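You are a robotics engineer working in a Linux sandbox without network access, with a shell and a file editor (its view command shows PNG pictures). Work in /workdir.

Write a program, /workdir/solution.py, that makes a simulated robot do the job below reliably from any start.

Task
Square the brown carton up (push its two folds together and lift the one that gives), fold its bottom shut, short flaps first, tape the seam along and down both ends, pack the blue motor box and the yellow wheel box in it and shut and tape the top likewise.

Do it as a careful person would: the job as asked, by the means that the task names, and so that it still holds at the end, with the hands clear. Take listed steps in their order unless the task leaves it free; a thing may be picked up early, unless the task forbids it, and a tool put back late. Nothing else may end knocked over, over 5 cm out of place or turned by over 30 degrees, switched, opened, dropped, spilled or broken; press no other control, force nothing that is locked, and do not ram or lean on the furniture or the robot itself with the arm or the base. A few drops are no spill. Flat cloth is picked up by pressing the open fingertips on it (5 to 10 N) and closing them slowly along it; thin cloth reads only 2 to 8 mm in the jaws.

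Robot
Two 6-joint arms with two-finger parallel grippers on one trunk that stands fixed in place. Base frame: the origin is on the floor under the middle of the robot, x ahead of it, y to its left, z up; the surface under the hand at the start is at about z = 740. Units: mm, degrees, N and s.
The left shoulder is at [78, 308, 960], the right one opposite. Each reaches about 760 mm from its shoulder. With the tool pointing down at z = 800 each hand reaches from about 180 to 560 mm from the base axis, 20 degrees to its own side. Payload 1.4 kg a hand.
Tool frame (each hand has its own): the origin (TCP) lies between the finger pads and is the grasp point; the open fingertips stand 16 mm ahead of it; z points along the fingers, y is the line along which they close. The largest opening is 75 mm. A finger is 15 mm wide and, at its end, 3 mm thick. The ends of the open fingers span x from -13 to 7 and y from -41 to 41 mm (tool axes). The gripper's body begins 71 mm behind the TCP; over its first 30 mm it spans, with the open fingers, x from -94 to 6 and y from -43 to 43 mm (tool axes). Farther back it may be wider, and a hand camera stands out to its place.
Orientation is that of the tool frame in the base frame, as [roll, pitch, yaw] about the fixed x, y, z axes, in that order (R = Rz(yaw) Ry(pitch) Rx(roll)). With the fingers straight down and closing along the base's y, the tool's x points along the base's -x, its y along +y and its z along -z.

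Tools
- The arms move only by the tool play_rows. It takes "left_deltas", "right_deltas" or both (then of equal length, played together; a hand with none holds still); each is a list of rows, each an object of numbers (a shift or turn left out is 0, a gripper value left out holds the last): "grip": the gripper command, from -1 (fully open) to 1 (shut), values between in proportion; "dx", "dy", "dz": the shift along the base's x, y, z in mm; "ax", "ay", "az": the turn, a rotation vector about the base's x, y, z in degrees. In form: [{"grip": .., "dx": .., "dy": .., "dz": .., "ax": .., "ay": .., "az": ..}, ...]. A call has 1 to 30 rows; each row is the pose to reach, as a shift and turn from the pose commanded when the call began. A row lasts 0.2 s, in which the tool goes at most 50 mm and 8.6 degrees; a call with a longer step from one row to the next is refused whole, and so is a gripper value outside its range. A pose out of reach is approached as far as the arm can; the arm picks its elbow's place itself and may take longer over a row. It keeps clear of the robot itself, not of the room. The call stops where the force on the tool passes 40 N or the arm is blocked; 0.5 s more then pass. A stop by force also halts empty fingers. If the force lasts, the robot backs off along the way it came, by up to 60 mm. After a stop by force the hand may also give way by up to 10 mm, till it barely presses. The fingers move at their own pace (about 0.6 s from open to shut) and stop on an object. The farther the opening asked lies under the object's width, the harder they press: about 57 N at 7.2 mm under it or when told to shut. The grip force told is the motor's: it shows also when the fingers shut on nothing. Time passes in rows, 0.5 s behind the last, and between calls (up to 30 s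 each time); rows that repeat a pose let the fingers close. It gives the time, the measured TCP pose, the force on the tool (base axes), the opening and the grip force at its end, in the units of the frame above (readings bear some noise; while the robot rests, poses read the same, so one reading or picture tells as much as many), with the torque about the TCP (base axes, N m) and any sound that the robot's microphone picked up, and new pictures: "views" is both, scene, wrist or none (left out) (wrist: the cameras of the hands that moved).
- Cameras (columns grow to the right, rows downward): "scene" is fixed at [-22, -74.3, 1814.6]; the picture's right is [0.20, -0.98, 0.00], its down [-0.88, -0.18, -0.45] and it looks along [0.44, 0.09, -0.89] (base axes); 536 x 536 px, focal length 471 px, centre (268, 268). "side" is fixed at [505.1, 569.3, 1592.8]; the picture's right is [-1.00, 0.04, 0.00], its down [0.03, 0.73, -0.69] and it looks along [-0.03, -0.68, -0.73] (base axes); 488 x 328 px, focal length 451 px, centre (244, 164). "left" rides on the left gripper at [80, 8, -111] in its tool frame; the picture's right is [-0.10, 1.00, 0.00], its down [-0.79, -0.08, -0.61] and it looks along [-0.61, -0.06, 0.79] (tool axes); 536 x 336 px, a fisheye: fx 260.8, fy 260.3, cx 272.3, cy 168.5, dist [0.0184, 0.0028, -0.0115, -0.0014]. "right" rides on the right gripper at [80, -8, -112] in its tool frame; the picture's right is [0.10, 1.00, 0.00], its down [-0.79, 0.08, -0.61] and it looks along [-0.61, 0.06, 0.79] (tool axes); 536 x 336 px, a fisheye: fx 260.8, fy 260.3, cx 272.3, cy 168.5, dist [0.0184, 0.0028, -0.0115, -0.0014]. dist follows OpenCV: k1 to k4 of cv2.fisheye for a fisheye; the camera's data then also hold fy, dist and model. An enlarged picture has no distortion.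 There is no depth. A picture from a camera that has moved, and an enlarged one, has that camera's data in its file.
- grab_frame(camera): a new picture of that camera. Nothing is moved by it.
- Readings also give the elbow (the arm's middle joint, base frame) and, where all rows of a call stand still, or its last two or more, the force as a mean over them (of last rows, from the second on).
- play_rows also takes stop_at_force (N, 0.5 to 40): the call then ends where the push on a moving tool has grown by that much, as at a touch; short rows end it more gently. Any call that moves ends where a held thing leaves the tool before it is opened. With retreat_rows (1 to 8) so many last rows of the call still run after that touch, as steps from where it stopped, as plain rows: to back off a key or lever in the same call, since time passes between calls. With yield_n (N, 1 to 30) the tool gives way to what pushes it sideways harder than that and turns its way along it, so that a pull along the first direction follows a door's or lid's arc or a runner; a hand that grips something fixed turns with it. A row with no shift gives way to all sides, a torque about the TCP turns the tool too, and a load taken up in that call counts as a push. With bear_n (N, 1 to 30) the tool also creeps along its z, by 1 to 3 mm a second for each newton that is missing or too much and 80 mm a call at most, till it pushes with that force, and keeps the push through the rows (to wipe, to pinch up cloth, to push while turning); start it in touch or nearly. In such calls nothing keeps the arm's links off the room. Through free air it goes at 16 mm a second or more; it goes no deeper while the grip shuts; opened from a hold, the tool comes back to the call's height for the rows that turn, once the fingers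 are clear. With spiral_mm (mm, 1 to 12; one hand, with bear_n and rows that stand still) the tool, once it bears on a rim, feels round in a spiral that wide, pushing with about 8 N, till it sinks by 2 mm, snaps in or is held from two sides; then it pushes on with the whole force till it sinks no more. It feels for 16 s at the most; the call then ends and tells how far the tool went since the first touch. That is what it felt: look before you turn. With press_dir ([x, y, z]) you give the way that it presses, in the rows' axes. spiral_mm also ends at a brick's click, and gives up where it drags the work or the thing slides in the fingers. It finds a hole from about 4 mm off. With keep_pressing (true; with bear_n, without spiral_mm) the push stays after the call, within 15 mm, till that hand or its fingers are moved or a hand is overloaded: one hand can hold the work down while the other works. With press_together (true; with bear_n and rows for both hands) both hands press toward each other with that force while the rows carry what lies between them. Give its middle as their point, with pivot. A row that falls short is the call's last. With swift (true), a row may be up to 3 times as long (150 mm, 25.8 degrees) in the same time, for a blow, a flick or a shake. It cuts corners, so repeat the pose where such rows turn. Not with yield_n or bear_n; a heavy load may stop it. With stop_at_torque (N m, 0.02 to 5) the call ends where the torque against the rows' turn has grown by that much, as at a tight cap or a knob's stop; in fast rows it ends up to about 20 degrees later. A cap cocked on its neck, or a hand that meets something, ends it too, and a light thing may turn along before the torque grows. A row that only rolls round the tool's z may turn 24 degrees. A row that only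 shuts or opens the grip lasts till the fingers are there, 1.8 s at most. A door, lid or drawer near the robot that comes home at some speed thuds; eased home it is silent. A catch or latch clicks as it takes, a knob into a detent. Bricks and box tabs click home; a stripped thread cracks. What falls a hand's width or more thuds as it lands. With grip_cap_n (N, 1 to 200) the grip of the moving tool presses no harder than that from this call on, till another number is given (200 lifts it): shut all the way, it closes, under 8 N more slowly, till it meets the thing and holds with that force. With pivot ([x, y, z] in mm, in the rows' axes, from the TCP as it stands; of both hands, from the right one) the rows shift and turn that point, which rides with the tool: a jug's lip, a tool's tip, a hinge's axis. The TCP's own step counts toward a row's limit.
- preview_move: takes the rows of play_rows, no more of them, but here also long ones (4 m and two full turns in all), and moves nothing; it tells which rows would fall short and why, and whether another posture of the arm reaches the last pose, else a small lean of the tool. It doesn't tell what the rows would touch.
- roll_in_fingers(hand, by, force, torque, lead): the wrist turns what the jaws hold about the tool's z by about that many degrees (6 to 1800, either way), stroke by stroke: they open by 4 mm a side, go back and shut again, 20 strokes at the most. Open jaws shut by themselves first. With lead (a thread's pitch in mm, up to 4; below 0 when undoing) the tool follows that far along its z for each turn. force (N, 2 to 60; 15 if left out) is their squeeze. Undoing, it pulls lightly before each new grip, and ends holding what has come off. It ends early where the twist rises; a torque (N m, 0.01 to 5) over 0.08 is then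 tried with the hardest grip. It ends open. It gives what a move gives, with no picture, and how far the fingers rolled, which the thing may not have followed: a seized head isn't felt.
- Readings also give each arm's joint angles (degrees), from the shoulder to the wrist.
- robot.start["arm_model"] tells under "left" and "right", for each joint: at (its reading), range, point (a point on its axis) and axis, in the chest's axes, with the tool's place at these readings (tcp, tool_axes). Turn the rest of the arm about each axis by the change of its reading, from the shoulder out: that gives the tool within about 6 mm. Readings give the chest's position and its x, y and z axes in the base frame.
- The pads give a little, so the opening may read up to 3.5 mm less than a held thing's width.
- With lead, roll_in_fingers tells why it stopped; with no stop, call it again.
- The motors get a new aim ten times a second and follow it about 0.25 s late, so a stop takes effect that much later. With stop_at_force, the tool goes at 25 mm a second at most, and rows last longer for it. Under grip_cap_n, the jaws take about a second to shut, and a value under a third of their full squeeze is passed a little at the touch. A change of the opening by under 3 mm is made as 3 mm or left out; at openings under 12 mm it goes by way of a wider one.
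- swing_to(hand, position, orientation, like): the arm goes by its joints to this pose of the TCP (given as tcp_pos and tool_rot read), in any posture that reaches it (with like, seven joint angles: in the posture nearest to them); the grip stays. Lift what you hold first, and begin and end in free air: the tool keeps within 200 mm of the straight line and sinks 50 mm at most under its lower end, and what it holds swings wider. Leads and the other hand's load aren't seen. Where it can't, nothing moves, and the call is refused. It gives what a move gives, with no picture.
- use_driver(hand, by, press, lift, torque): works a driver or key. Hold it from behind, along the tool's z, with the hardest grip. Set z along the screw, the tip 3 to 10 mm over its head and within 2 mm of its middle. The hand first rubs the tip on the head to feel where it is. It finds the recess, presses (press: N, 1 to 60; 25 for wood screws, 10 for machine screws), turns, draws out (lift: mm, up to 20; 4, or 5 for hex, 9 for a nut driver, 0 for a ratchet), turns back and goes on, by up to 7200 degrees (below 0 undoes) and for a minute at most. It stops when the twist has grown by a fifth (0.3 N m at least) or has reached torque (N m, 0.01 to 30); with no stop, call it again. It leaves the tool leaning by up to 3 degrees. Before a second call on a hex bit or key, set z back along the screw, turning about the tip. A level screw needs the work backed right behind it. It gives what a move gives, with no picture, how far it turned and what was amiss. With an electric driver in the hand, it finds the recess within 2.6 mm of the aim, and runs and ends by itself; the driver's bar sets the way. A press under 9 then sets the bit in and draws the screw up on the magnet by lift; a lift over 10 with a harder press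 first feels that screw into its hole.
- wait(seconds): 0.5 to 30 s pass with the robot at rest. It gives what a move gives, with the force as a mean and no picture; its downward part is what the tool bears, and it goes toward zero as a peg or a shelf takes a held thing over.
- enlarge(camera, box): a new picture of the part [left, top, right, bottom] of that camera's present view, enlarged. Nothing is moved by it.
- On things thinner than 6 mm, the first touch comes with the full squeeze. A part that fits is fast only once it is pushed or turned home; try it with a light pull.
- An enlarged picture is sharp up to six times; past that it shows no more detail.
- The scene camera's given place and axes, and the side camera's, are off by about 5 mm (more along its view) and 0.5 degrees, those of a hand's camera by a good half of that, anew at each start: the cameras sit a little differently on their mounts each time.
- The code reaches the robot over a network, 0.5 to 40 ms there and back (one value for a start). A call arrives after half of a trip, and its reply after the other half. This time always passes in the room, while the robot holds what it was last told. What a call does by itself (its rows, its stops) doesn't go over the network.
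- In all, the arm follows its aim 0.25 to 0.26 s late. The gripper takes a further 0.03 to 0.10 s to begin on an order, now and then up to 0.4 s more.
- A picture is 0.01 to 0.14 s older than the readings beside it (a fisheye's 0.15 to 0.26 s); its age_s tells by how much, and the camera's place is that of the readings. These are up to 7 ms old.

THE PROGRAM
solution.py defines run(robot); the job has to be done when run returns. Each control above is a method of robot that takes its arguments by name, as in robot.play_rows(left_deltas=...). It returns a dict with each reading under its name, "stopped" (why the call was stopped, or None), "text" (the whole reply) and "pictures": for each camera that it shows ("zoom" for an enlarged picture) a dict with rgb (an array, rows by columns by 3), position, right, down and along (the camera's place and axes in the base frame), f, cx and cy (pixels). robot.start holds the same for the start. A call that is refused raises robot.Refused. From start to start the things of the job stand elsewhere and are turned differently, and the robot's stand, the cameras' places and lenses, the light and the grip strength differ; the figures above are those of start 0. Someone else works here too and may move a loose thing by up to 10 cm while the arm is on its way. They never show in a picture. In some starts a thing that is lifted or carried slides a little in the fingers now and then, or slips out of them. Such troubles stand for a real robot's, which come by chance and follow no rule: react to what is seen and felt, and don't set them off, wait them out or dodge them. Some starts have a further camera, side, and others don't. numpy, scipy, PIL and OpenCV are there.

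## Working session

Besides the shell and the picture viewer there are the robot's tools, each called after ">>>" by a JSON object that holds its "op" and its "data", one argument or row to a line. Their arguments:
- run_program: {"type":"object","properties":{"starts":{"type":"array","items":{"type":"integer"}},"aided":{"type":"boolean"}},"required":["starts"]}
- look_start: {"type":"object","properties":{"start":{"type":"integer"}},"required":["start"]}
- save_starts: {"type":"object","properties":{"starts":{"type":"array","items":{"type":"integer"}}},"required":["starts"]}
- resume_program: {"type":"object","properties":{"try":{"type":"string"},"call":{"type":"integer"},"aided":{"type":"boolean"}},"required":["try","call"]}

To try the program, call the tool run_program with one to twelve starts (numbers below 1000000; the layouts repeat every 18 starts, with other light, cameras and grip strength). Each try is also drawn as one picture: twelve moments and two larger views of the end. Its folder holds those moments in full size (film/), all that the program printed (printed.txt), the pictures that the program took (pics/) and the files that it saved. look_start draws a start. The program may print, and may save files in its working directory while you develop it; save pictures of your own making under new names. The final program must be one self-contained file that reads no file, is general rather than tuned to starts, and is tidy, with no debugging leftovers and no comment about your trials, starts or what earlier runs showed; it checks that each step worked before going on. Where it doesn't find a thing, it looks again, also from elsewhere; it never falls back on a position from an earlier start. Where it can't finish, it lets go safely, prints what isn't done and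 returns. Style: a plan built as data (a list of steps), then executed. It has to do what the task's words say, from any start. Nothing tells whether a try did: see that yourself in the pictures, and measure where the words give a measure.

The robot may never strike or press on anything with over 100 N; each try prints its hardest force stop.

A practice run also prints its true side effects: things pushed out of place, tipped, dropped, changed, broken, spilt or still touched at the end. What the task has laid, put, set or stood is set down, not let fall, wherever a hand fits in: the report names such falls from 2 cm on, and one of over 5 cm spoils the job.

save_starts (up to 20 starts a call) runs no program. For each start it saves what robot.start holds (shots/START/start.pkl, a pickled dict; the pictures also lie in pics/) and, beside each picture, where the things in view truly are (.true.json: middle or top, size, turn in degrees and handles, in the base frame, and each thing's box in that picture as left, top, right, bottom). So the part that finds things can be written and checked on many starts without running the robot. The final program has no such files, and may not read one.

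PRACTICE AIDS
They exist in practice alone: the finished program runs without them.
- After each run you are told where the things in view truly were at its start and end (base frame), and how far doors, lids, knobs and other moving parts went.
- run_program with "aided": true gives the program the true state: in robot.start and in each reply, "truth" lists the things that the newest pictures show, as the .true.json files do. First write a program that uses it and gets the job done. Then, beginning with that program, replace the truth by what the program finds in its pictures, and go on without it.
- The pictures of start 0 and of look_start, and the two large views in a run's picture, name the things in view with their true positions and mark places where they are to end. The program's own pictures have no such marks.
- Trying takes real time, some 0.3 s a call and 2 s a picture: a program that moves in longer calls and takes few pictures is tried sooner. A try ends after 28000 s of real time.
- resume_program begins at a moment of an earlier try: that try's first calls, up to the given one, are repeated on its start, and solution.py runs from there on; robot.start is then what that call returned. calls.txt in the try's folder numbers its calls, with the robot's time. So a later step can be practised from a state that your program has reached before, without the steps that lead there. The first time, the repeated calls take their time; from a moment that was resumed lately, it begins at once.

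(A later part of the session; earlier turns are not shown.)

```bash
cd /workdir; wc -l src/*; cat src/70_job.py
```

```text
   120 src/10_geometry.py
   125 src/20_arm.py
   128 src/30_plan.py
    94 src/40_hands.py
   269 src/50_things.py
   266 src/55_sight.py
   123 src/56_calibration.py
    35 src/58_eyes.py
   409 src/60_strokes.py
   170 src/65_places.py
   734 src/70_job.py
  2473 total
# ---------------------------------------------------------------------------------------------- job

REST = {'left': vec(-6, -4, 106, 78, 90, -6), 'right': vec(-38, 0, 104, 76, 90, -38)}


# What a hand holds: the thing, balls that cover it, the way to set it down again, the way out from there,
# and the jaws' opening for that.
Load = namedtuple('Load', 'thing balls down out opening')


class Body:
    """Knows where the things are, and moves the arms among them."""

    def __init__(self, robot):
        self.hands = Hands(robot)
        self.eyes = Eyes(self.hands)
        self.troubles = Trouble, robot.Refused
        self.bench = self.carton = self.gun = None
        self.maybe = []                                    # what the carton may have become since it was last seen
        self.boxes = {}
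        self.loads = {}
        self.rest = dict(REST)
        self.unsure = []                                   # where things may stand that are not found yet
        self.needed = []                                   # the patches of table that the work still takes
        self.leeway = 3

    def room(self, *without):
        things = [self.bench, self.gun, *self.boxes.values()]
        without += tuple(load.thing for load in self.loads.values())
        return TRUNK + self.unsure + [solid for thing in things for solid in (thing.bulk() if thing else ())
                                      if not any(thing is other for other in without)]

    def around(self, hand):
        """All that a hand has to keep clear of on its way."""
        return self.room() + self.carton_bulk() + self.arm(OTHER[hand], self.hands.q(OTHER[hand]))

    def carton_bulk(self):
        return [solid for carton in (self.carton, *self.maybe) if carton for solid in carton.bulk()]

    def held(self, hand):
        return self.loads[hand].balls if hand in self.loads else ()

    def arm(self, hand, q):
        return arm_solids(hand, q, self.hands.width(hand), self.held(hand))

    def travel(self, goals, least=0):
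        """Brings the hands through free air to their joint angles, one after the other."""
        hands = self.hands
        goals = {hand: q for hand, q in goals.items() if np.abs(q - hands.q(hand)).max() > 0.3}
        room = self.room() + self.carton_bulk()
        options = []
        for order in (list(goals), list(goals)[::-1]):
            q = {hand: hands.q(hand) for hand in SIDE}
            legs = []
            for hand in order:
                other = self.arm(OTHER[hand], q[OTHER[hand]])
                legs.append((hand, *route(hand, q[hand], goals[hand], room + other, hands.width(hand), self.held(hand))))
                q[hand] = goals[hand]
            options.append((min((clear for _, _, clear in legs), default=99), legs))
            if options[-1][0] > 12 or len(goals) < 2:
                break
        clear, legs = max(options, key=lambda option: option[0])
        if clear < 8: self.log('route', round(clear))  #dev
        if clear < least - self.leeway:
            raise Trouble('no free way for the arm')
        for hand, path, _ in legs:
            hands.follow({hand: path[2::2]}, pace=35)

    def withdraw(self, hands=SIDE):
        self.travel({hand: self.rest[hand] for hand in hands}, least=-60)

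    def start(self, strokes):
        """Sets the jaws and goes to the first station of the strokes."""
        self.log('margins', {hand[0]: (round(s.margin), round(s.cost)) for hand, s in strokes.items()})  #dev
        if tightest(strokes) < -self.leeway:
            raise Trouble('the hands cannot reach there')
        for hand, stroke in strokes.items():
            if hand not in self.loads and abs(self.hands.width(hand) - stroke.widths[0]) > 2:
                self.hands.jaws([hand], stroke.widths[0])
        self.travel({hand: stroke.q[0] for hand, stroke in strokes.items()})

    def play(self, strokes, first, last=None, pace=10, rest=0):
        self.hands.follow({hand: stroke.q[first:last] for hand, stroke in strokes.items()}, pace, rest)

    def act(self, strokes, pace):
        """Plays strokes on from their first station, and sets the jaws as the stations ask."""
        widths = next(iter(strokes.values())).widths
        for width, stations in itertools.groupby(range(1, len(widths)), widths.__getitem__):
            stations = list(stations)
            if width != widths[stations[0] - 1]:
                self.hands.jaws(strokes, width, grip_cap_n=25)
            self.play(strokes, stations[0], stations[-1] + 1, pace, rest=1)

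    def set_down(self, hand):
        load = self.loads[hand]
        self.travel({hand: load.down[0]}, least=-60)
        self.hands.follow({hand: load.down[1:]}, 8, rest=1)
        self.hands.jaws([hand], load.opening)
        del self.loads[hand]
        self.hands.follow({hand: load.out}, 15)

    def back_off(self, hand):
        hands = self.hands
        if hand not in self.loads:
            hands.jaws([hand], min(hands.width(hand) + 14, WIDEST))
        links = chain(hand, hands.q(hand))
        if links.tcp[2] < 1010:
            back = moved(hand, hands.q(hand), -25 * links.R[:, 2])
            hands.follow({hand: [back, moved(hand, back, 50 * UP)]})

    def recover(self):
        """After trouble: backs the hands off, sets down what they hold, and looks where the carton is now."""
        if self.bench is None:
            return
        self.loads = {hand: load for hand, load in self.loads.items() if self.hands.width(hand) > 8}
        order = sorted(SIDE, key=lambda hand: hand in self.loads)
        moves = [(self.hands.relax, SIDE), *((self.back_off, hand) for hand in order), (self.withdraw, order[:1])]
        for move, detail in moves:
            with contextlib.suppress(*self.troubles):
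                move(detail)
        for hand in list(self.loads):
            self.set_down(hand)
        self.withdraw()
        self.hands.settle()
        if self.gun:
            self.inspect()

    def look(self, *names):
        self.hands.wait(0.5)
        return self.eyes.look(*names)

    def peep(self, hand, points, facing=UP):
        """A picture of some points, taken by a hand from a posture that suits."""
        self.travel({hand: viewpoint(hand, self.rest[hand], self.around(hand), points, facing)})
        return self.look(hand)

    def find(self, name, thing, pictures):
        """Finds a thing anywhere on the table: in the given pictures, or else in new ones, patch by patch."""
        turns = range(-80, 81, 16) if thing.paint == 'card' else range(0, 360 if thing.paint == 'red' else 180, 20)
        patches = [block(self.bench.at(along), self.bench.yaw, 260, 450, 0) for along in (-470, 470, -240, 240, 0)]
        for attempt in range(9):
            match = seek(pictures, self.bench, thing._replace(yaw=self.bench.yaw), turns)
            self.said('seek ' + name, match)  #dev
            if match.good:
                return match.thing._replace(yaw=wrap(match.thing.yaw, 360))
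            if match.likely and attempt % 2 == 0:
                points = np.vstack(match.thing.parts())
            elif patches:
                points = outline([patches.pop(0)])
            else:
                break
            hand = min(SIDE, key=lambda hand: radius(hand, points.mean(0)) + 1000 * (hand in self.loads))
            pictures = pictures + self.peep(hand, points)
            self.withdraw([hand])
        raise Trouble(f'the {name} is nowhere to be seen')

    def spot(self, name, thing, hand):
        """Looks from a hand for a small thing near its last place, and all over the table if it is not there."""
        turns = range(-40, 41, 20) if thing.paint == 'red' else range(-90, 90, 30)
        match = locate(self.look(hand), thing, turns=turns, bench=self.bench)
        self.said(name, match)  #dev
        return match.thing if match.good else self.find(name, thing, self.look('scene', *SIDE))

    def inspect(self):
        """Looks at the carton from three sides, and all over the table if it is not near its last place."""
        self.withdraw()
        self.pictures = self.look('scene', *SIDE)
        guesses = [self.carton, *self.maybe]
        match = choose(self.pictures, guesses)
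        if not match.good:
            match = choose(self.pictures, [seek(self.pictures, self.bench, guess, range(-75, 76, 15)).thing for guess in guesses])
        self.said('carton', match)  #dev
        if not match.good:
            raise Trouble('the carton does not look as it should')
        self.carton, self.maybe = match.thing, []
        return self.carton

    def approach(self, plan):
        """Goes to the start of the strokes that plan gives, and makes sure that the carton is still there."""
        for _ in range(4):
            known = self.carton
            strokes = plan()
            self.start(strokes)
            self.said('still', locate(self.look('scene', *SIDE), known), quiet=True)  #dev
            if same_place(locate(self.look('scene', *SIDE), known).thing, known):
                return strokes
            if same_place(self.inspect(), known):
                self.start(strokes)
                return strokes
        raise Trouble('the carton does not stay where it is')


class Job(Body):
    # ---- getting ready

    def find_table(self):
        """Raises the arms, one after the other, till the scene camera sees the leaflet on the table."""
        hands = self.hands
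        for hand in ('right', 'left'):
            q = hands.q(hand)
            raised = vec(q[0], -15, 95, 78, 90, q[5])
            aside = vec(-38, -15, 95, 78, 90, -38) if hand == 'right' else raised
            hands.follow({hand: [*np.linspace(q, raised, 4)[1:], *np.linspace(raised, aside, 5)[1:]]}, 35, rest=2)
            scene, left, right = self.look('scene', *SIDE)
            board, likeness = find_board(scene)
            if likeness > 0.2:
                self.bench = find_bench([(scene, 1), (left, 0.5), (right, 0.5)], board)
                self.unsure = [block(self.bench.at(), self.bench.yaw, 1300, 700, 130)]
                return
        raise Trouble('the table with the leaflet is nowhere to be seen')

    def calibrate(self):
        """Shows the leaflet to both hands from many sides, and works out the errors of joints and cameras."""
        hands, eyes = self.hands, self.eyes
        for count in (9, 10, 11):
            self.withdraw(['left'])
            self.travel({'right': vec(-38, -15, 95, 78, 90, -38)}, least=-60)
            shots = [eyes.shoot('scene')]
            scene = eyes.develop(*shots[0])
            board = find_board(scene)[0]
            self.bench = self.bench._replace(board=board)
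            zoom = eyes.zoom(scene, board.spot(vec(-215, 215, -215, 215), vec(-5, -5, 310, 310)))
            master = Print(zoom, board, (np.abs(Print.RIGHT) < 205) & (np.abs(Print.HEIGHT - 150) < 145))
            sightings = []
            for hand in SIDE:
                for q in varied_views(hand, hands.q(hand), self.around(hand), board, count):
                    with contextlib.suppress(Trouble):
                        self.travel({hand: q}, least=18)
                        hands.wait(1)
                        shots.append(eyes.shoot(hand))
                        pixels = master.follow(Print(eyes.develop(*shots[-1]), board))
                        if pixels:
                            sightings.append(Sighting(hand, shots[-1][2][hand][0], shots[-1][1], *pixels))
                self.withdraw([hand])
            self.log('sightings', [sum(s.hand == hand for s in sightings) for hand in SIDE])  #dev
            if min(sum(sighting.hand == hand for sighting in sightings) for hand in SIDE) >= 6:
                found = adjust(board, zoom.camera, sightings)
                self.log('miss %.2f' % found.miss, *(np.round(v, 1).tolist() for v in (found.scene, *found.offsets.values())))  #dev
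                if found.miss < 0.9:
                    OFFSETS.update(found.offsets)
                    eyes.askew, eyes.seats = found.scene, found.seats
                    self.pictures = [eyes.develop(*shot) for shot in shots]
                    return
        raise Trouble("the hands' pictures of the leaflet do not agree")

    def survey(self):
        """Finds the things, and settles where the work is to be done."""
        board = find_board(self.pictures[0])[0]
        self.bench = find_bench([(picture, 0.2 if k else 1) for k, picture in enumerate(self.pictures)], board)
        self.withdraw()
        pictures = self.look('scene', *SIDE) + self.pictures[1:]
        self.carton = self.find('carton', Sleeve(0 * UP, 0, 2), pictures)
        self.boxes = {name: self.find(name, box, pictures) for name, box in BOXES.items()}
        self.gun, self.gun_home = self.find('tape gun', Gun(0 * UP, 0), pictures), None
        self.unsure = []
        room = TRUNK + self.bench.bulk()
        self.work, self.tape_yaw, self.hold = work_place(room, self.bench)
        standing = squarely(self.work, 'bottom').bulk()
        busy = [block(self.work + UP * TABLE, yaw, 520, 400, 700) for yaw in (45, 135)]
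        self.rest = {hand: viewpoint(hand, REST[hand], room + busy, corners(standing[0]), stay=0.06) for hand in SIDE}
        self.choose_packer(room)
        staying = [box for name, box in self.boxes.items() if self.packable(name)]
        self.opening = opening_place(self.room(*self.boxes.values()), self.bench, self.work, self.carton, staying)
        self.log('W', self.work[:2], round(self.tape_yaw), self.hold[0], 'O', self.opening.centre[:2], round(self.opening.yaw), self.packer, self.upright.centre[:2])  #dev

    def choose_packer(self, room):
        """Takes the hand that has the boxes nearer, if there is room on the table for them on its side."""
        spots = free_spots(room + self.gun.bulk(), self.bench)

        def cost(hand):
            needed = work_patches(self.work, squarely(packing_place(room, self.bench, self.work, hand), 'top'))
            return np.sort(waiting_cost(room, self.bench, needed, hand, spots))[25] \
                + 0.03 * sum(radius(hand, box.centre) for box in self.boxes.values())

        self.log('packer', [round(cost(hand)) for hand in SIDE])  #dev
        self.packer = min(SIDE, key=cost)
        self.upright = squarely(packing_place(room, self.bench, self.work, self.packer), 'top')
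        self.packings = {name: packing_grips(room, self.upright, self.packer, box, k == 0)
                         for k, (name, box) in enumerate(self.boxes.items())}

    def patches(self):
        """The patches of table that the work still takes."""
        patches = work_patches(self.work, self.upright)
        if isinstance(self.carton, Sleeve):
< truncated lines 298-429 >
...e(16):
            hands.follow({'right': moved('right', lift.q[4], trim)}, 6, rest=2)
            tip = hands.place('right', PAD_EDGE)
            if -dot(hands.lag('right'), along) > 10:
                break
            trim = trim + 5 * along + 0.8 * (wanted - tip[2]) * UP
        else:
            return None
        self.log('h %.1f after %d' % (tip[2] - wanted + height, _))  #dev
        lift = lift._replace(q=moved('right', lift.q, along * dot(tip - lift.at[5], along) + UP * (wanted - TABLE - 11)))
        hands.follow({'left': anvil.q[4:8], 'right': lift.q[5:9]}, 6, rest=2)
        span = dot(hands.place('left', anvil.point) - hands.place('right', PAD_EDGE), along)
        self.log('span', round(span, 1)); self.st('push'); self.peek(force=True)  #dev
        return lift if span > 350 else None

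    def carry_over(self, anvil, lift):
        """The right hand takes the raised fold round its arc, yields where it presses too hard on the wall,
        and holds it there till the creases have set."""
        hands, along = self.hands, self.carton.along
        angles = [angle for angle, _, _ in RAISING if angle >= self.carton.angle]
        arc = lift.q[-3 - len(angles):-3]
        hands.follow({'left': anvil.q[8], 'right': arc[0]}, 8)
        relief = 0.0
        for angle, q in zip(angles[1:], arc[1:]):
            hands.follow({'right': moved('right', q, relief * UP)}, 8, rest=1)
            relief += max(dot(hands.lag('right'), mix(-along, UP, angle)) - 4, 0)
            if angle == 102:
                hands.follow({'left': anvil.q[9:]})
        self.st('over relief %.0f' % relief); self.peek()  #dev
        hands.wait(10)
        hands.follow({'right': moved('right', lift.q[-3:], relief * UP)}, 12)
        self.carton, self.maybe = self.carton._replace(angle=92), []

    def swing(self, plan, goal):
        """Pinches the carton between two finger tips and lifts it, so that it swings round."""
        strokes = self.approach(lambda: plan(self.room(), self.carton, goal))
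        self.carton, self.maybe = goal, [self.carton]
        self.play(strokes, 1, 4, pace=6, rest=2)
        self.st('pinched')  #dev
        self.play(strokes, 4, 7, pace=7, rest=4)
        self.st('hanging'); self.peek(force=True)  #dev
        self.play(strokes, 7, -2, pace=6, rest=2)
        self.play(strokes, -2)
        if self.inspect().end != goal.end:
            raise Trouble('the carton did not swing round')

    def stand_up(self):
        if isinstance(self.carton, Sleeve):
            self.square_up()
            goal = squarely(self.work, 'bottom')
            if tightest(stand_strokes(self.room(), self.carton, goal)) < 1:
                self.bring(self.opening, 35, 3)
            self.swing(stand_strokes, goal)

    def turn_over(self):
        if self.carton.end == 'bottom':
            self.bring(squarely(self.work, 'bottom'), 30)
            self.swing(flip_strokes, self.upright)

    def bring(self, pose, within, degrees=5):
        """Shifts the opened carton to within some distance of a pose, turns it to that, and squares it."""
        for moves in range(8):
            here = self.carton
            goal = here._replace(centre=pose.centre, yaw=pose.yaw)
            if same_place(here, goal, within + 2 * moves, degrees + moves / 2) and here.gaping * abs(here.skew) < 7 + moves:
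                return
            ways = [(couple_strokes, here._replace(yaw=goal.yaw)), (carry_strokes, goal)]
            if size(here.centre - goal.centre) >= within + 2 * moves:
                ways = [(carry_strokes, goal._replace(yaw=square_yaw(goal.centre))), (shove_strokes, shoved(here, goal)[1]),
                        (couple_strokes, here._replace(yaw=square_yaw(here.centre)))]
            ways = [(flap_strokes, goal)] * here.gaping + [way for way in ways if not same_place(here, way[1])]
            plan, goal = next((way for way in ways if tightest(way[0](self.room(), here, way[1])) > 3 - self.leeway), ways[0])
            self.log(plan.__name__)  #dev
            strokes = self.approach(lambda: plan(self.room(), self.carton, goal))
            self.carton, self.maybe = goal, [self.carton]
            self.act(strokes, 7)
            self.inspect()
        raise Trouble('the carton does not come to its place')

    # ---- flaps and tape

    def fold_short(self):
        self.bring(squarely(self.work, self.carton.end), 18)
        strokes = self.approach(lambda: short_strokes(self.room(), self.carton))
        self.play(strokes, 1, len(SHORT_FOLD), pace=8)
        self.st('short'); self.peek()  #dev
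        self.hands.wait(10)
        self.play(strokes, len(SHORT_FOLD), pace=15)
        self.carton = self.carton._replace(short=80, skew=0)
        self.check_flaps('short', 55 if self.carton.end == 'top' else 75)

    def check_flaps(self, kind, least):
        self.inspect()
        angles = flap_angles(views_of(self.pictures, self.carton, 60, self.bench), self.carton, kind)
        self.log(kind, angles.tolist())  #dev
        if angles[:, 1].min() < least:
            self.carton = self.carton._replace(**{kind: angles.mean()})
            raise Trouble(f'the {kind} flaps do not stay down')

    def fold_long(self):
        self.bring(self.carton._replace(centre=self.work, yaw=self.tape_yaw), 18, 3.5)
        folded = len(LONG_FOLD)
        if self.carton.end == 'bottom':
            strokes = self.approach(lambda: {hand: long_stroke(self.room(), self.carton, hand) for hand in SIDE})
            self.play(strokes, 1, folded - 1, pace=8)
        else:
            strokes = self.approach(lambda: {'left': hold_stroke(self.room(), self.carton),
                                             'right': long_stroke(self.room(), self.carton, 'right', 80)})
            hold = strokes['left'].q
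            self.hands.follow({'left': hold[1:4]}, 8)
            self.hands.follow({'left': hold[4:], 'right': strokes['right'].q[1:folded]}, 6)
            self.st('right long'); self.peek()  #dev
            self.hands.follow({'left': hold[2::-1]}, 15)
            strokes['left'] = long_stroke(self.room(), self.carton, 'left', 60)
            self.start({'left': strokes['left']})
            self.play({'left': strokes['left']}, 1, folded - 1, pace=6)
        self.st('long'); self.peek()  #dev
        self.hands.wait(10)
        self.play(strokes, folded, pace=15)
        self.carton = self.carton._replace(short=90, long=53)
        self.check_flaps('long', 40)

    def look_at_gun(self, plan):
        """Goes to the start of the stroke that plan gives for the gun, and plans it anew for what the hand sees."""
        for _ in range(3):
            self.start({'right': plan()})
            before, self.gun = self.gun, self.spot('tape gun', self.gun, 'right')
            if same_place(self.gun, before, 25, 10):
                self.gun_home = self.gun_home or self.gun
                return {'right': plan()}
        raise Trouble('the tape gun does not stay where it is')

    def drag_gun(self, goal):
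        """Drags the gun to a place by the boss of its roll, in stages if the wrist cannot turn so far."""
        def stage():
            return next((pose for pose in between(self.gun, goal)[:0:-1]
                         if drag_stroke(self.room(self.gun), self.gun, pose).margin > 0), goal)

        for _ in range(4):
            drag = self.look_at_gun(lambda: drag_stroke(self.room(self.gun), self.gun, stage()))
            reached = stage()
            self.play(drag, 0, 3, pace=8, rest=1)
            self.grip_gun('boss', BOSS_WIDTH)
            self.st('boss', ['right'])  #dev
            self.play(drag, 3, -1, pace=8, rest=1)
            self.hands.jaws(['right'], 50)
            self.play(drag, -1, pace=15)
            self.gun = self.spot('tape gun', reached, 'right')
            if same_place(self.gun, goal, 25, 12):
                return
        raise Trouble('the tape gun does not come along')

    def grip_gun(self, part, width):
        self.hands.jaws(['right'], 0, grip_cap_n=200)
        if abs(self.hands.width('right') - width) > 6:
            raise Trouble(f"the tape gun's {part} is not between the fingers")

    def take_gun(self):
        if gun_stroke(self.room(self.gun), self.gun, self.hold).margin < 8:
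            self.drag_gun(gun_place(self.room(self.gun), self.bench, self.work, self.gun, self.hold))
        free = self.look_at_gun(lambda: gun_stroke(self.room(self.gun), self.gun, self.hold))['right'].q
        held = gun_stroke(self.room(self.gun), self.gun, self.hold, True).q
        self.hands.follow({'right': free}, rest=1)
        self.grip_gun('handle', GUN_WIDTH)
        self.loads['right'] = Load(self.gun, self.hold.load, [*held, free[2]], free[1::-1], 45)
        self.eyes.look('right')  #dev
        self.hands.follow({'right': held[1::-1]}, 12)
        self.st('gun', ['right']); self.look('right')  #dev
        self.check_hold('right', 'tape gun', 12)

    def tape(self):
        if not self.taped():
            self.carton = self.carton._replace(long=53)
            self.draw_tape()
            if not self.taped():
                raise Trouble('the tape does not lie all along the seam and down both ends')

    def draw_tape(self):
        """The left hand holds the long flaps down while the right one draws the gun over the seam."""
        hands = self.hands
        self.take_gun()
        shut = self.carton._replace(long=90)
        tape = {'right': tape_stroke(self.room(), shut, self.hold)}
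        straddle, beside = ({'left': stroke} for stroke in steady_strokes(self.room(), shut, self.hold, tape['right']))
        self.log('beside margin', round(beside['left'].margin))  #dev
        self.start(straddle)
        self.play(straddle, 1, 4, pace=8)
        self.carton = shut
        self.st('steady'); self.peek()  #dev
        self.start(tape)
        hands.heard = ''
        self.play(tape, 1, 4, pace=6, rest=2)
        self.st('far wall'); self.eyes.look('right'); self.peek()  #dev
        self.play(tape, 4, len(TAPE_FAR), pace=6)
        self.st('lid'); self.peek()  #dev
        self.play(straddle, 4)
        hands.jaws(['left'], 0)
        self.play(beside, 0, 3)
        self.st('beside'); self.peek()  #dev
        self.play(tape, len(TAPE_FAR), -len(TAPE_CUT), pace=6)
        self.st('near wall'); self.peek()  #dev
        for _ in range(3):
            self.play(tape, -len(TAPE_CUT), -3, pace=6)
            if 'snap' in hands.heard:
                break
        self.play(tape, -3, -1, pace=6)
        self.st('cut %d' % _); self.peek(); hands.heard = ''  #dev
        self.play(beside, 3)
        self.withdraw(['left'])
        self.play(tape, -1)
        self.eyes.look('right')  #dev
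        self.set_down('right')
        self.gun = self.spot('tape gun', self.gun, 'right')
        self.check_flaps('long', 80)

    def taped(self):
        """Looks for the tape along the seam and, from either side, down the end walls."""
        carton, pictures = self.carton, list(self.pictures)
        if carton.long < 80:
            return False
        spots = [carton.lid + s * carton.along for s in range(-105, 106, 30)]
        for hand, end in SIDE.items():
            edge = carton.lid + end * (HALF_LONG + CARD) * carton.along
            spots += [edge - drop * UP for drop in (22, 33)]
            pictures += self.peep(hand, outline([block(edge - 30 * UP, carton.yaw, 1, 100, 0)]), end * carton.along)
            self.withdraw([hand])
        self.log('tape', self.r.n, np.round(tape_contrast(pictures, carton, np.array(spots)) * 100))  #dev
        return tape_contrast(pictures, carton, np.array(spots)).min() > 0.07

    def pack(self, name):
        if not self.holds(self.boxes[name]):
            self.put_in(name)
        del self.boxes[name]
        self.inspect()

    def holds(self, box):
        return distance(box.at(0, 0, 20), self.carton.bulk()) < -15

    def put_in(self, name):
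        first = len(self.boxes) == len(BOXES)
        self.needed = self.patches()
        self.bring(self.upright, 18)

        def plan(box):
            room = self.room(box)
            return best_packing(room + self.carton.bulk(), box, packing_grips(room, self.carton, self.packer, box, first))

        width = self.boxes[name].lengths[1]
        _, grip, _, stroke = self.take_box(name, plan, self.hop)
        self.log('pack', name, tuple(grip))  #dev
        pack = {grip.hand: stroke}
        self.start(pack)
        self.check_hold(grip.hand, name, 35)
        self.play(pack, 1, 6)
        self.st('down', [grip.hand])  #dev
        self.hands.jaws([grip.hand], width + 10)
        del self.loads[grip.hand]
        if first:
            self.play(pack, 6, 7)
            self.hands.jaws([grip.hand], 0)
        self.play(pack, 6 + first)
        inside = BOXES[name]._replace(centre=self.carton.at(14, 55 if first else -14, 8 - TABLE), yaw=self.carton.yaw)
        match = locate(self.look(grip.hand), inside)
        self.said('in ' + name, match)  #dev
        if not (match.likely and self.holds(match.thing)):
            raise Trouble(f'the {name} is not to be seen in the carton')

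    def return_gun(self):
        self.drag_gun(self.gun_home)
        self.withdraw()

    def perform(self, title, step, *details):
        """Does a step of the plan and tells whether it is done. After trouble it tries again, and then
        takes more of the margin that the strokes are planned with."""
        for attempt, self.leeway in enumerate(LEEWAYS):
            try:
                if attempt:
                    self.recover()
                step(self, *details)
                return True
            except self.troubles as trouble:
                print(f'Could not {title}: {trouble}.')
                self.troubled(trouble)  #dev
        with contextlib.suppress(*self.troubles):
            self.recover()
        return False


LEEWAYS = 3, 6, 9, 12, 14
PLAN = [
    ('find the table', Job.find_table),
    ('calibrate the arms and cameras', Job.calibrate),
    ('find the things', Job.survey),
    ('clear the work place', Job.clear_boxes),
    ('bring the flat carton within reach', Job.slide),
    ('square the carton up', Job.square_up),
    ('stand it with its bottom up', Job.stand_up),
    ('fold the short bottom flaps', Job.fold_short),
    ('fold the long bottom flaps', Job.fold_long),
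    ('tape the bottom', Job.tape),
    ('turn the carton over', Job.turn_over),
    ('pack the blue motor box', Job.pack, 'blue motor box'),
    ('pack the yellow wheel box', Job.pack, 'yellow wheel box'),
    ('fold the short top flaps', Job.fold_short),
    ('fold the long top flaps', Job.fold_long),
    ('tape the top', Job.tape),
    ('put the tape gun back', Job.return_gun),
]


def run(robot):
    job = Job(robot)
    for k, step in enumerate(PLAN):
        if not job.perform(*step):
            print('Not done: ' + '; '.join(title for title, *_ in PLAN[k:]) + '.')
            return
    print('The carton is packed, shut and taped.')
```

```bash
cd /workdir; sed -n 296,432p src/70_job.py
```

```text
        self.needed = self.patches()
        for name in sorted(self.boxes, key=lambda name: radius(self.packer, self.boxes[name].centre)):
            for moves in range(5):
                if self.packable(name) and not in_the_way(self.boxes[name], self.needed):
                    break
                if moves == 4:
                    raise Trouble(f'found no good place for the {name}')
                self.hop(name)

    def hop(self, name):
        def plan(box):
            return best_hop(self.room(box), self.bench, self.carton, box, self.needed, self.packer, self.packings[name])

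        _, grip, goal = self.take_box(name, plan, self.fetch)
        self.log('hop', name, tuple(grip), goal.centre[:2], round(goal.yaw))  #dev
        lay = grasp_stroke(self.room(), goal, grip).q
        self.loads[grip.hand] = self.loads[grip.hand]._replace(down=lay[:1:-1], out=lay[1::-1])
        self.set_down(grip.hand)
        self.boxes[name] = self.spot(name, goal, grip.hand)
        self.withdraw([grip.hand])

    def take_box(self, name, plan, shift):
        """Picks a box up by the plan that is made for it, whose second part is the hold. While there is no
        such plan, the box is shifted."""
        for _ in range(7):
            box = self.boxes[name]
            chosen = plan(box)
            if chosen is None:
                shift(name)
                continue
            grip = chosen[1]
            self.withdraw([OTHER[grip.hand]])
            self.start({grip.hand: grasp_stroke(self.room(box), box, grip)})
            self.boxes[name] = seen = self.spot(name, box, grip.hand)
            if same_place(seen, box, 25, 12):
                break
        else:
            raise Trouble(f'the {name} cannot be grasped')
        grasp = {grip.hand: grasp_stroke(self.room(seen), seen, grip)}
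        self.play(grasp, 0, 3, rest=1)
        self.hands.jaws([grip.hand], 0, grip_cap_n=25)
        if abs(self.hands.width(grip.hand) - seen.lengths[1]) > 12:
            raise Trouble(f'the {name} is not between the fingers')
        q = grasp[grip.hand].q
        self.loads[grip.hand] = Load(seen, grip.load(seen), q[:1:-1], q[1::-1], WIDEST)
        self.play(grasp, 3)
        self.st('lifted', [grip.hand])  #dev
        self.check_hold(grip.hand, name, 35)
        return chosen

    def check_hold(self, hand, name, least):
        if self.hands.width(hand) < least:
            raise Trouble(f'the {name} slipped out of the fingers')

    def fetch(self, name):
        """Brings a box that lies too far and too much across for the jaws a little nearer, or turns it."""
        for seen in (False, True):
            box = self.boxes[name]
            strokes, goal = fetch_strokes(self.room(box) + self.carton.bulk() * isinstance(self.carton, Carton), box)
            hand, = strokes
            self.withdraw([OTHER[hand]])
            self.start(strokes)
            if seen:
                self.log('fetch', name, hand, strokes[hand].widths[0], goal.centre[:2], round(goal.yaw))  #dev
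                self.act(strokes, 7)
            self.boxes[name] = self.spot(name, goal if seen else box, hand)

    # ---- from the flat carton to a standing one

    def slide(self):
        """Slides the flat carton to where both hands reach its folds."""
        hands = self.hands
        for moves in range(6):
            if same_place(self.inspect(), self.opening, 22 + 4 * moves, 4 + moves):
                return
            strokes = self.approach(lambda: slide_strokes(self.room(), self.bench, self.carton, self.opening))
            self.carton, self.maybe = self.opening, [self.carton]
            self.play(strokes, 1, 2)
            last = len(next(iter(strokes.values())).q) - 2
            trims = {hand: 0 * UP for hand in strokes}
            for k in [2, *range(2, last + 1), last, last]:
                hands.follow({hand: moved(hand, s.q[k], trims[hand]) for hand, s in strokes.items()}, 8, rest=2)
                behind = {hand: (s.at[k] - hands.place(hand, s.point)) * FLAT for hand, s in strokes.items()}
                trims = {hand: trims[hand] + 0.7 * behind[hand] + 0.7 * (hands.lag(hand)[2] - 4.5) * UP for hand in strokes}
                self.st('slide %s' % [round(size(b)) for b in behind.values()], strokes)  #dev
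                if max(map(size, behind.values())) > 25:
                    break
            hands.relax(strokes)
            hands.follow({hand: moved(hand, hands.q(hand), 50 * UP) for hand in strokes})
        raise Trouble('the flat carton does not slide')

    def square_up(self):
        """Pushes the two folds together, lifts the right one and carries it over till the carton stays square."""
        for height, force in ((9.3, 22), (8, 23), (6.8, 23), (10.5, 24), (5.8, 24)):
            if abs(self.carton.angle - 90) < 15:
                return
            if self.carton.angle < 5:
                self.slide()
            strokes = self.approach(lambda: {'left': anvil_stroke(self.room(), self.carton, force),
                                             'right': raise_stroke(self.room(), self.carton, force)})
            self.maybe = [self.carton._replace(angle=90)]
            self.play(strokes, 1, 4, pace=6, rest=2)
            lift = strokes['right'] if self.carton.angle > 5 else self.break_open(strokes, height)
            if lift:
                self.carry_over(strokes['left'], lift)
            else:
                self.hands.relax(SIDE)
                self.play(strokes, 0, 1)
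            self.inspect()
        if abs(self.carton.angle - 90) >= 15:
            raise Trouble('the carton does not stay square')

    def break_open(self, strokes, height):
        """Feels for the right fold at a height over the table, and pushes and lifts it against the left hand.
        Gives the right hand's stroke as it fits the fold, or None if it missed that."""
        hands, along = self.hands, self.carton.along
        anvil, lift = strokes['left'], strokes['right']
        self.st('table')  #dev
        wanted = hands.place('right', PAD_EDGE)[2] + height
        trim = 0 * UP
        for _ in range(16):
            hands.follow({'right': moved('right', lift.q[4], trim)}, 6, rest=2)
            tip = hands.place('right', PAD_EDGE)
            if -dot(hands.lag('right'), along) > 10:
                break
            trim = trim + 5 * along + 0.8 * (wanted - tip[2]) * UP
        else:
            return None
        self.log('h %.1f after %d' % (tip[2] - wanted + height, _))  #dev
        lift = lift._replace(q=moved('right', lift.q, along * dot(tip - lift.at[5], along) + UP * (wanted - TABLE - 11)))
        hands.follow({'left': anvil.q[4:8], 'right': lift.q[5:9]}, 6, rest=2)
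        span = dot(hands.place('left', anvil.point) - hands.place('right', PAD_EDGE), along)
        self.log('span', round(span, 1)); self.st('push'); self.peek(force=True)  #dev
        return lift if span > 350 else None

    def carry_over(self, anvil, lift):
        """The right hand takes the raised fold round its arc, yields where it presses too hard on the wall,
```

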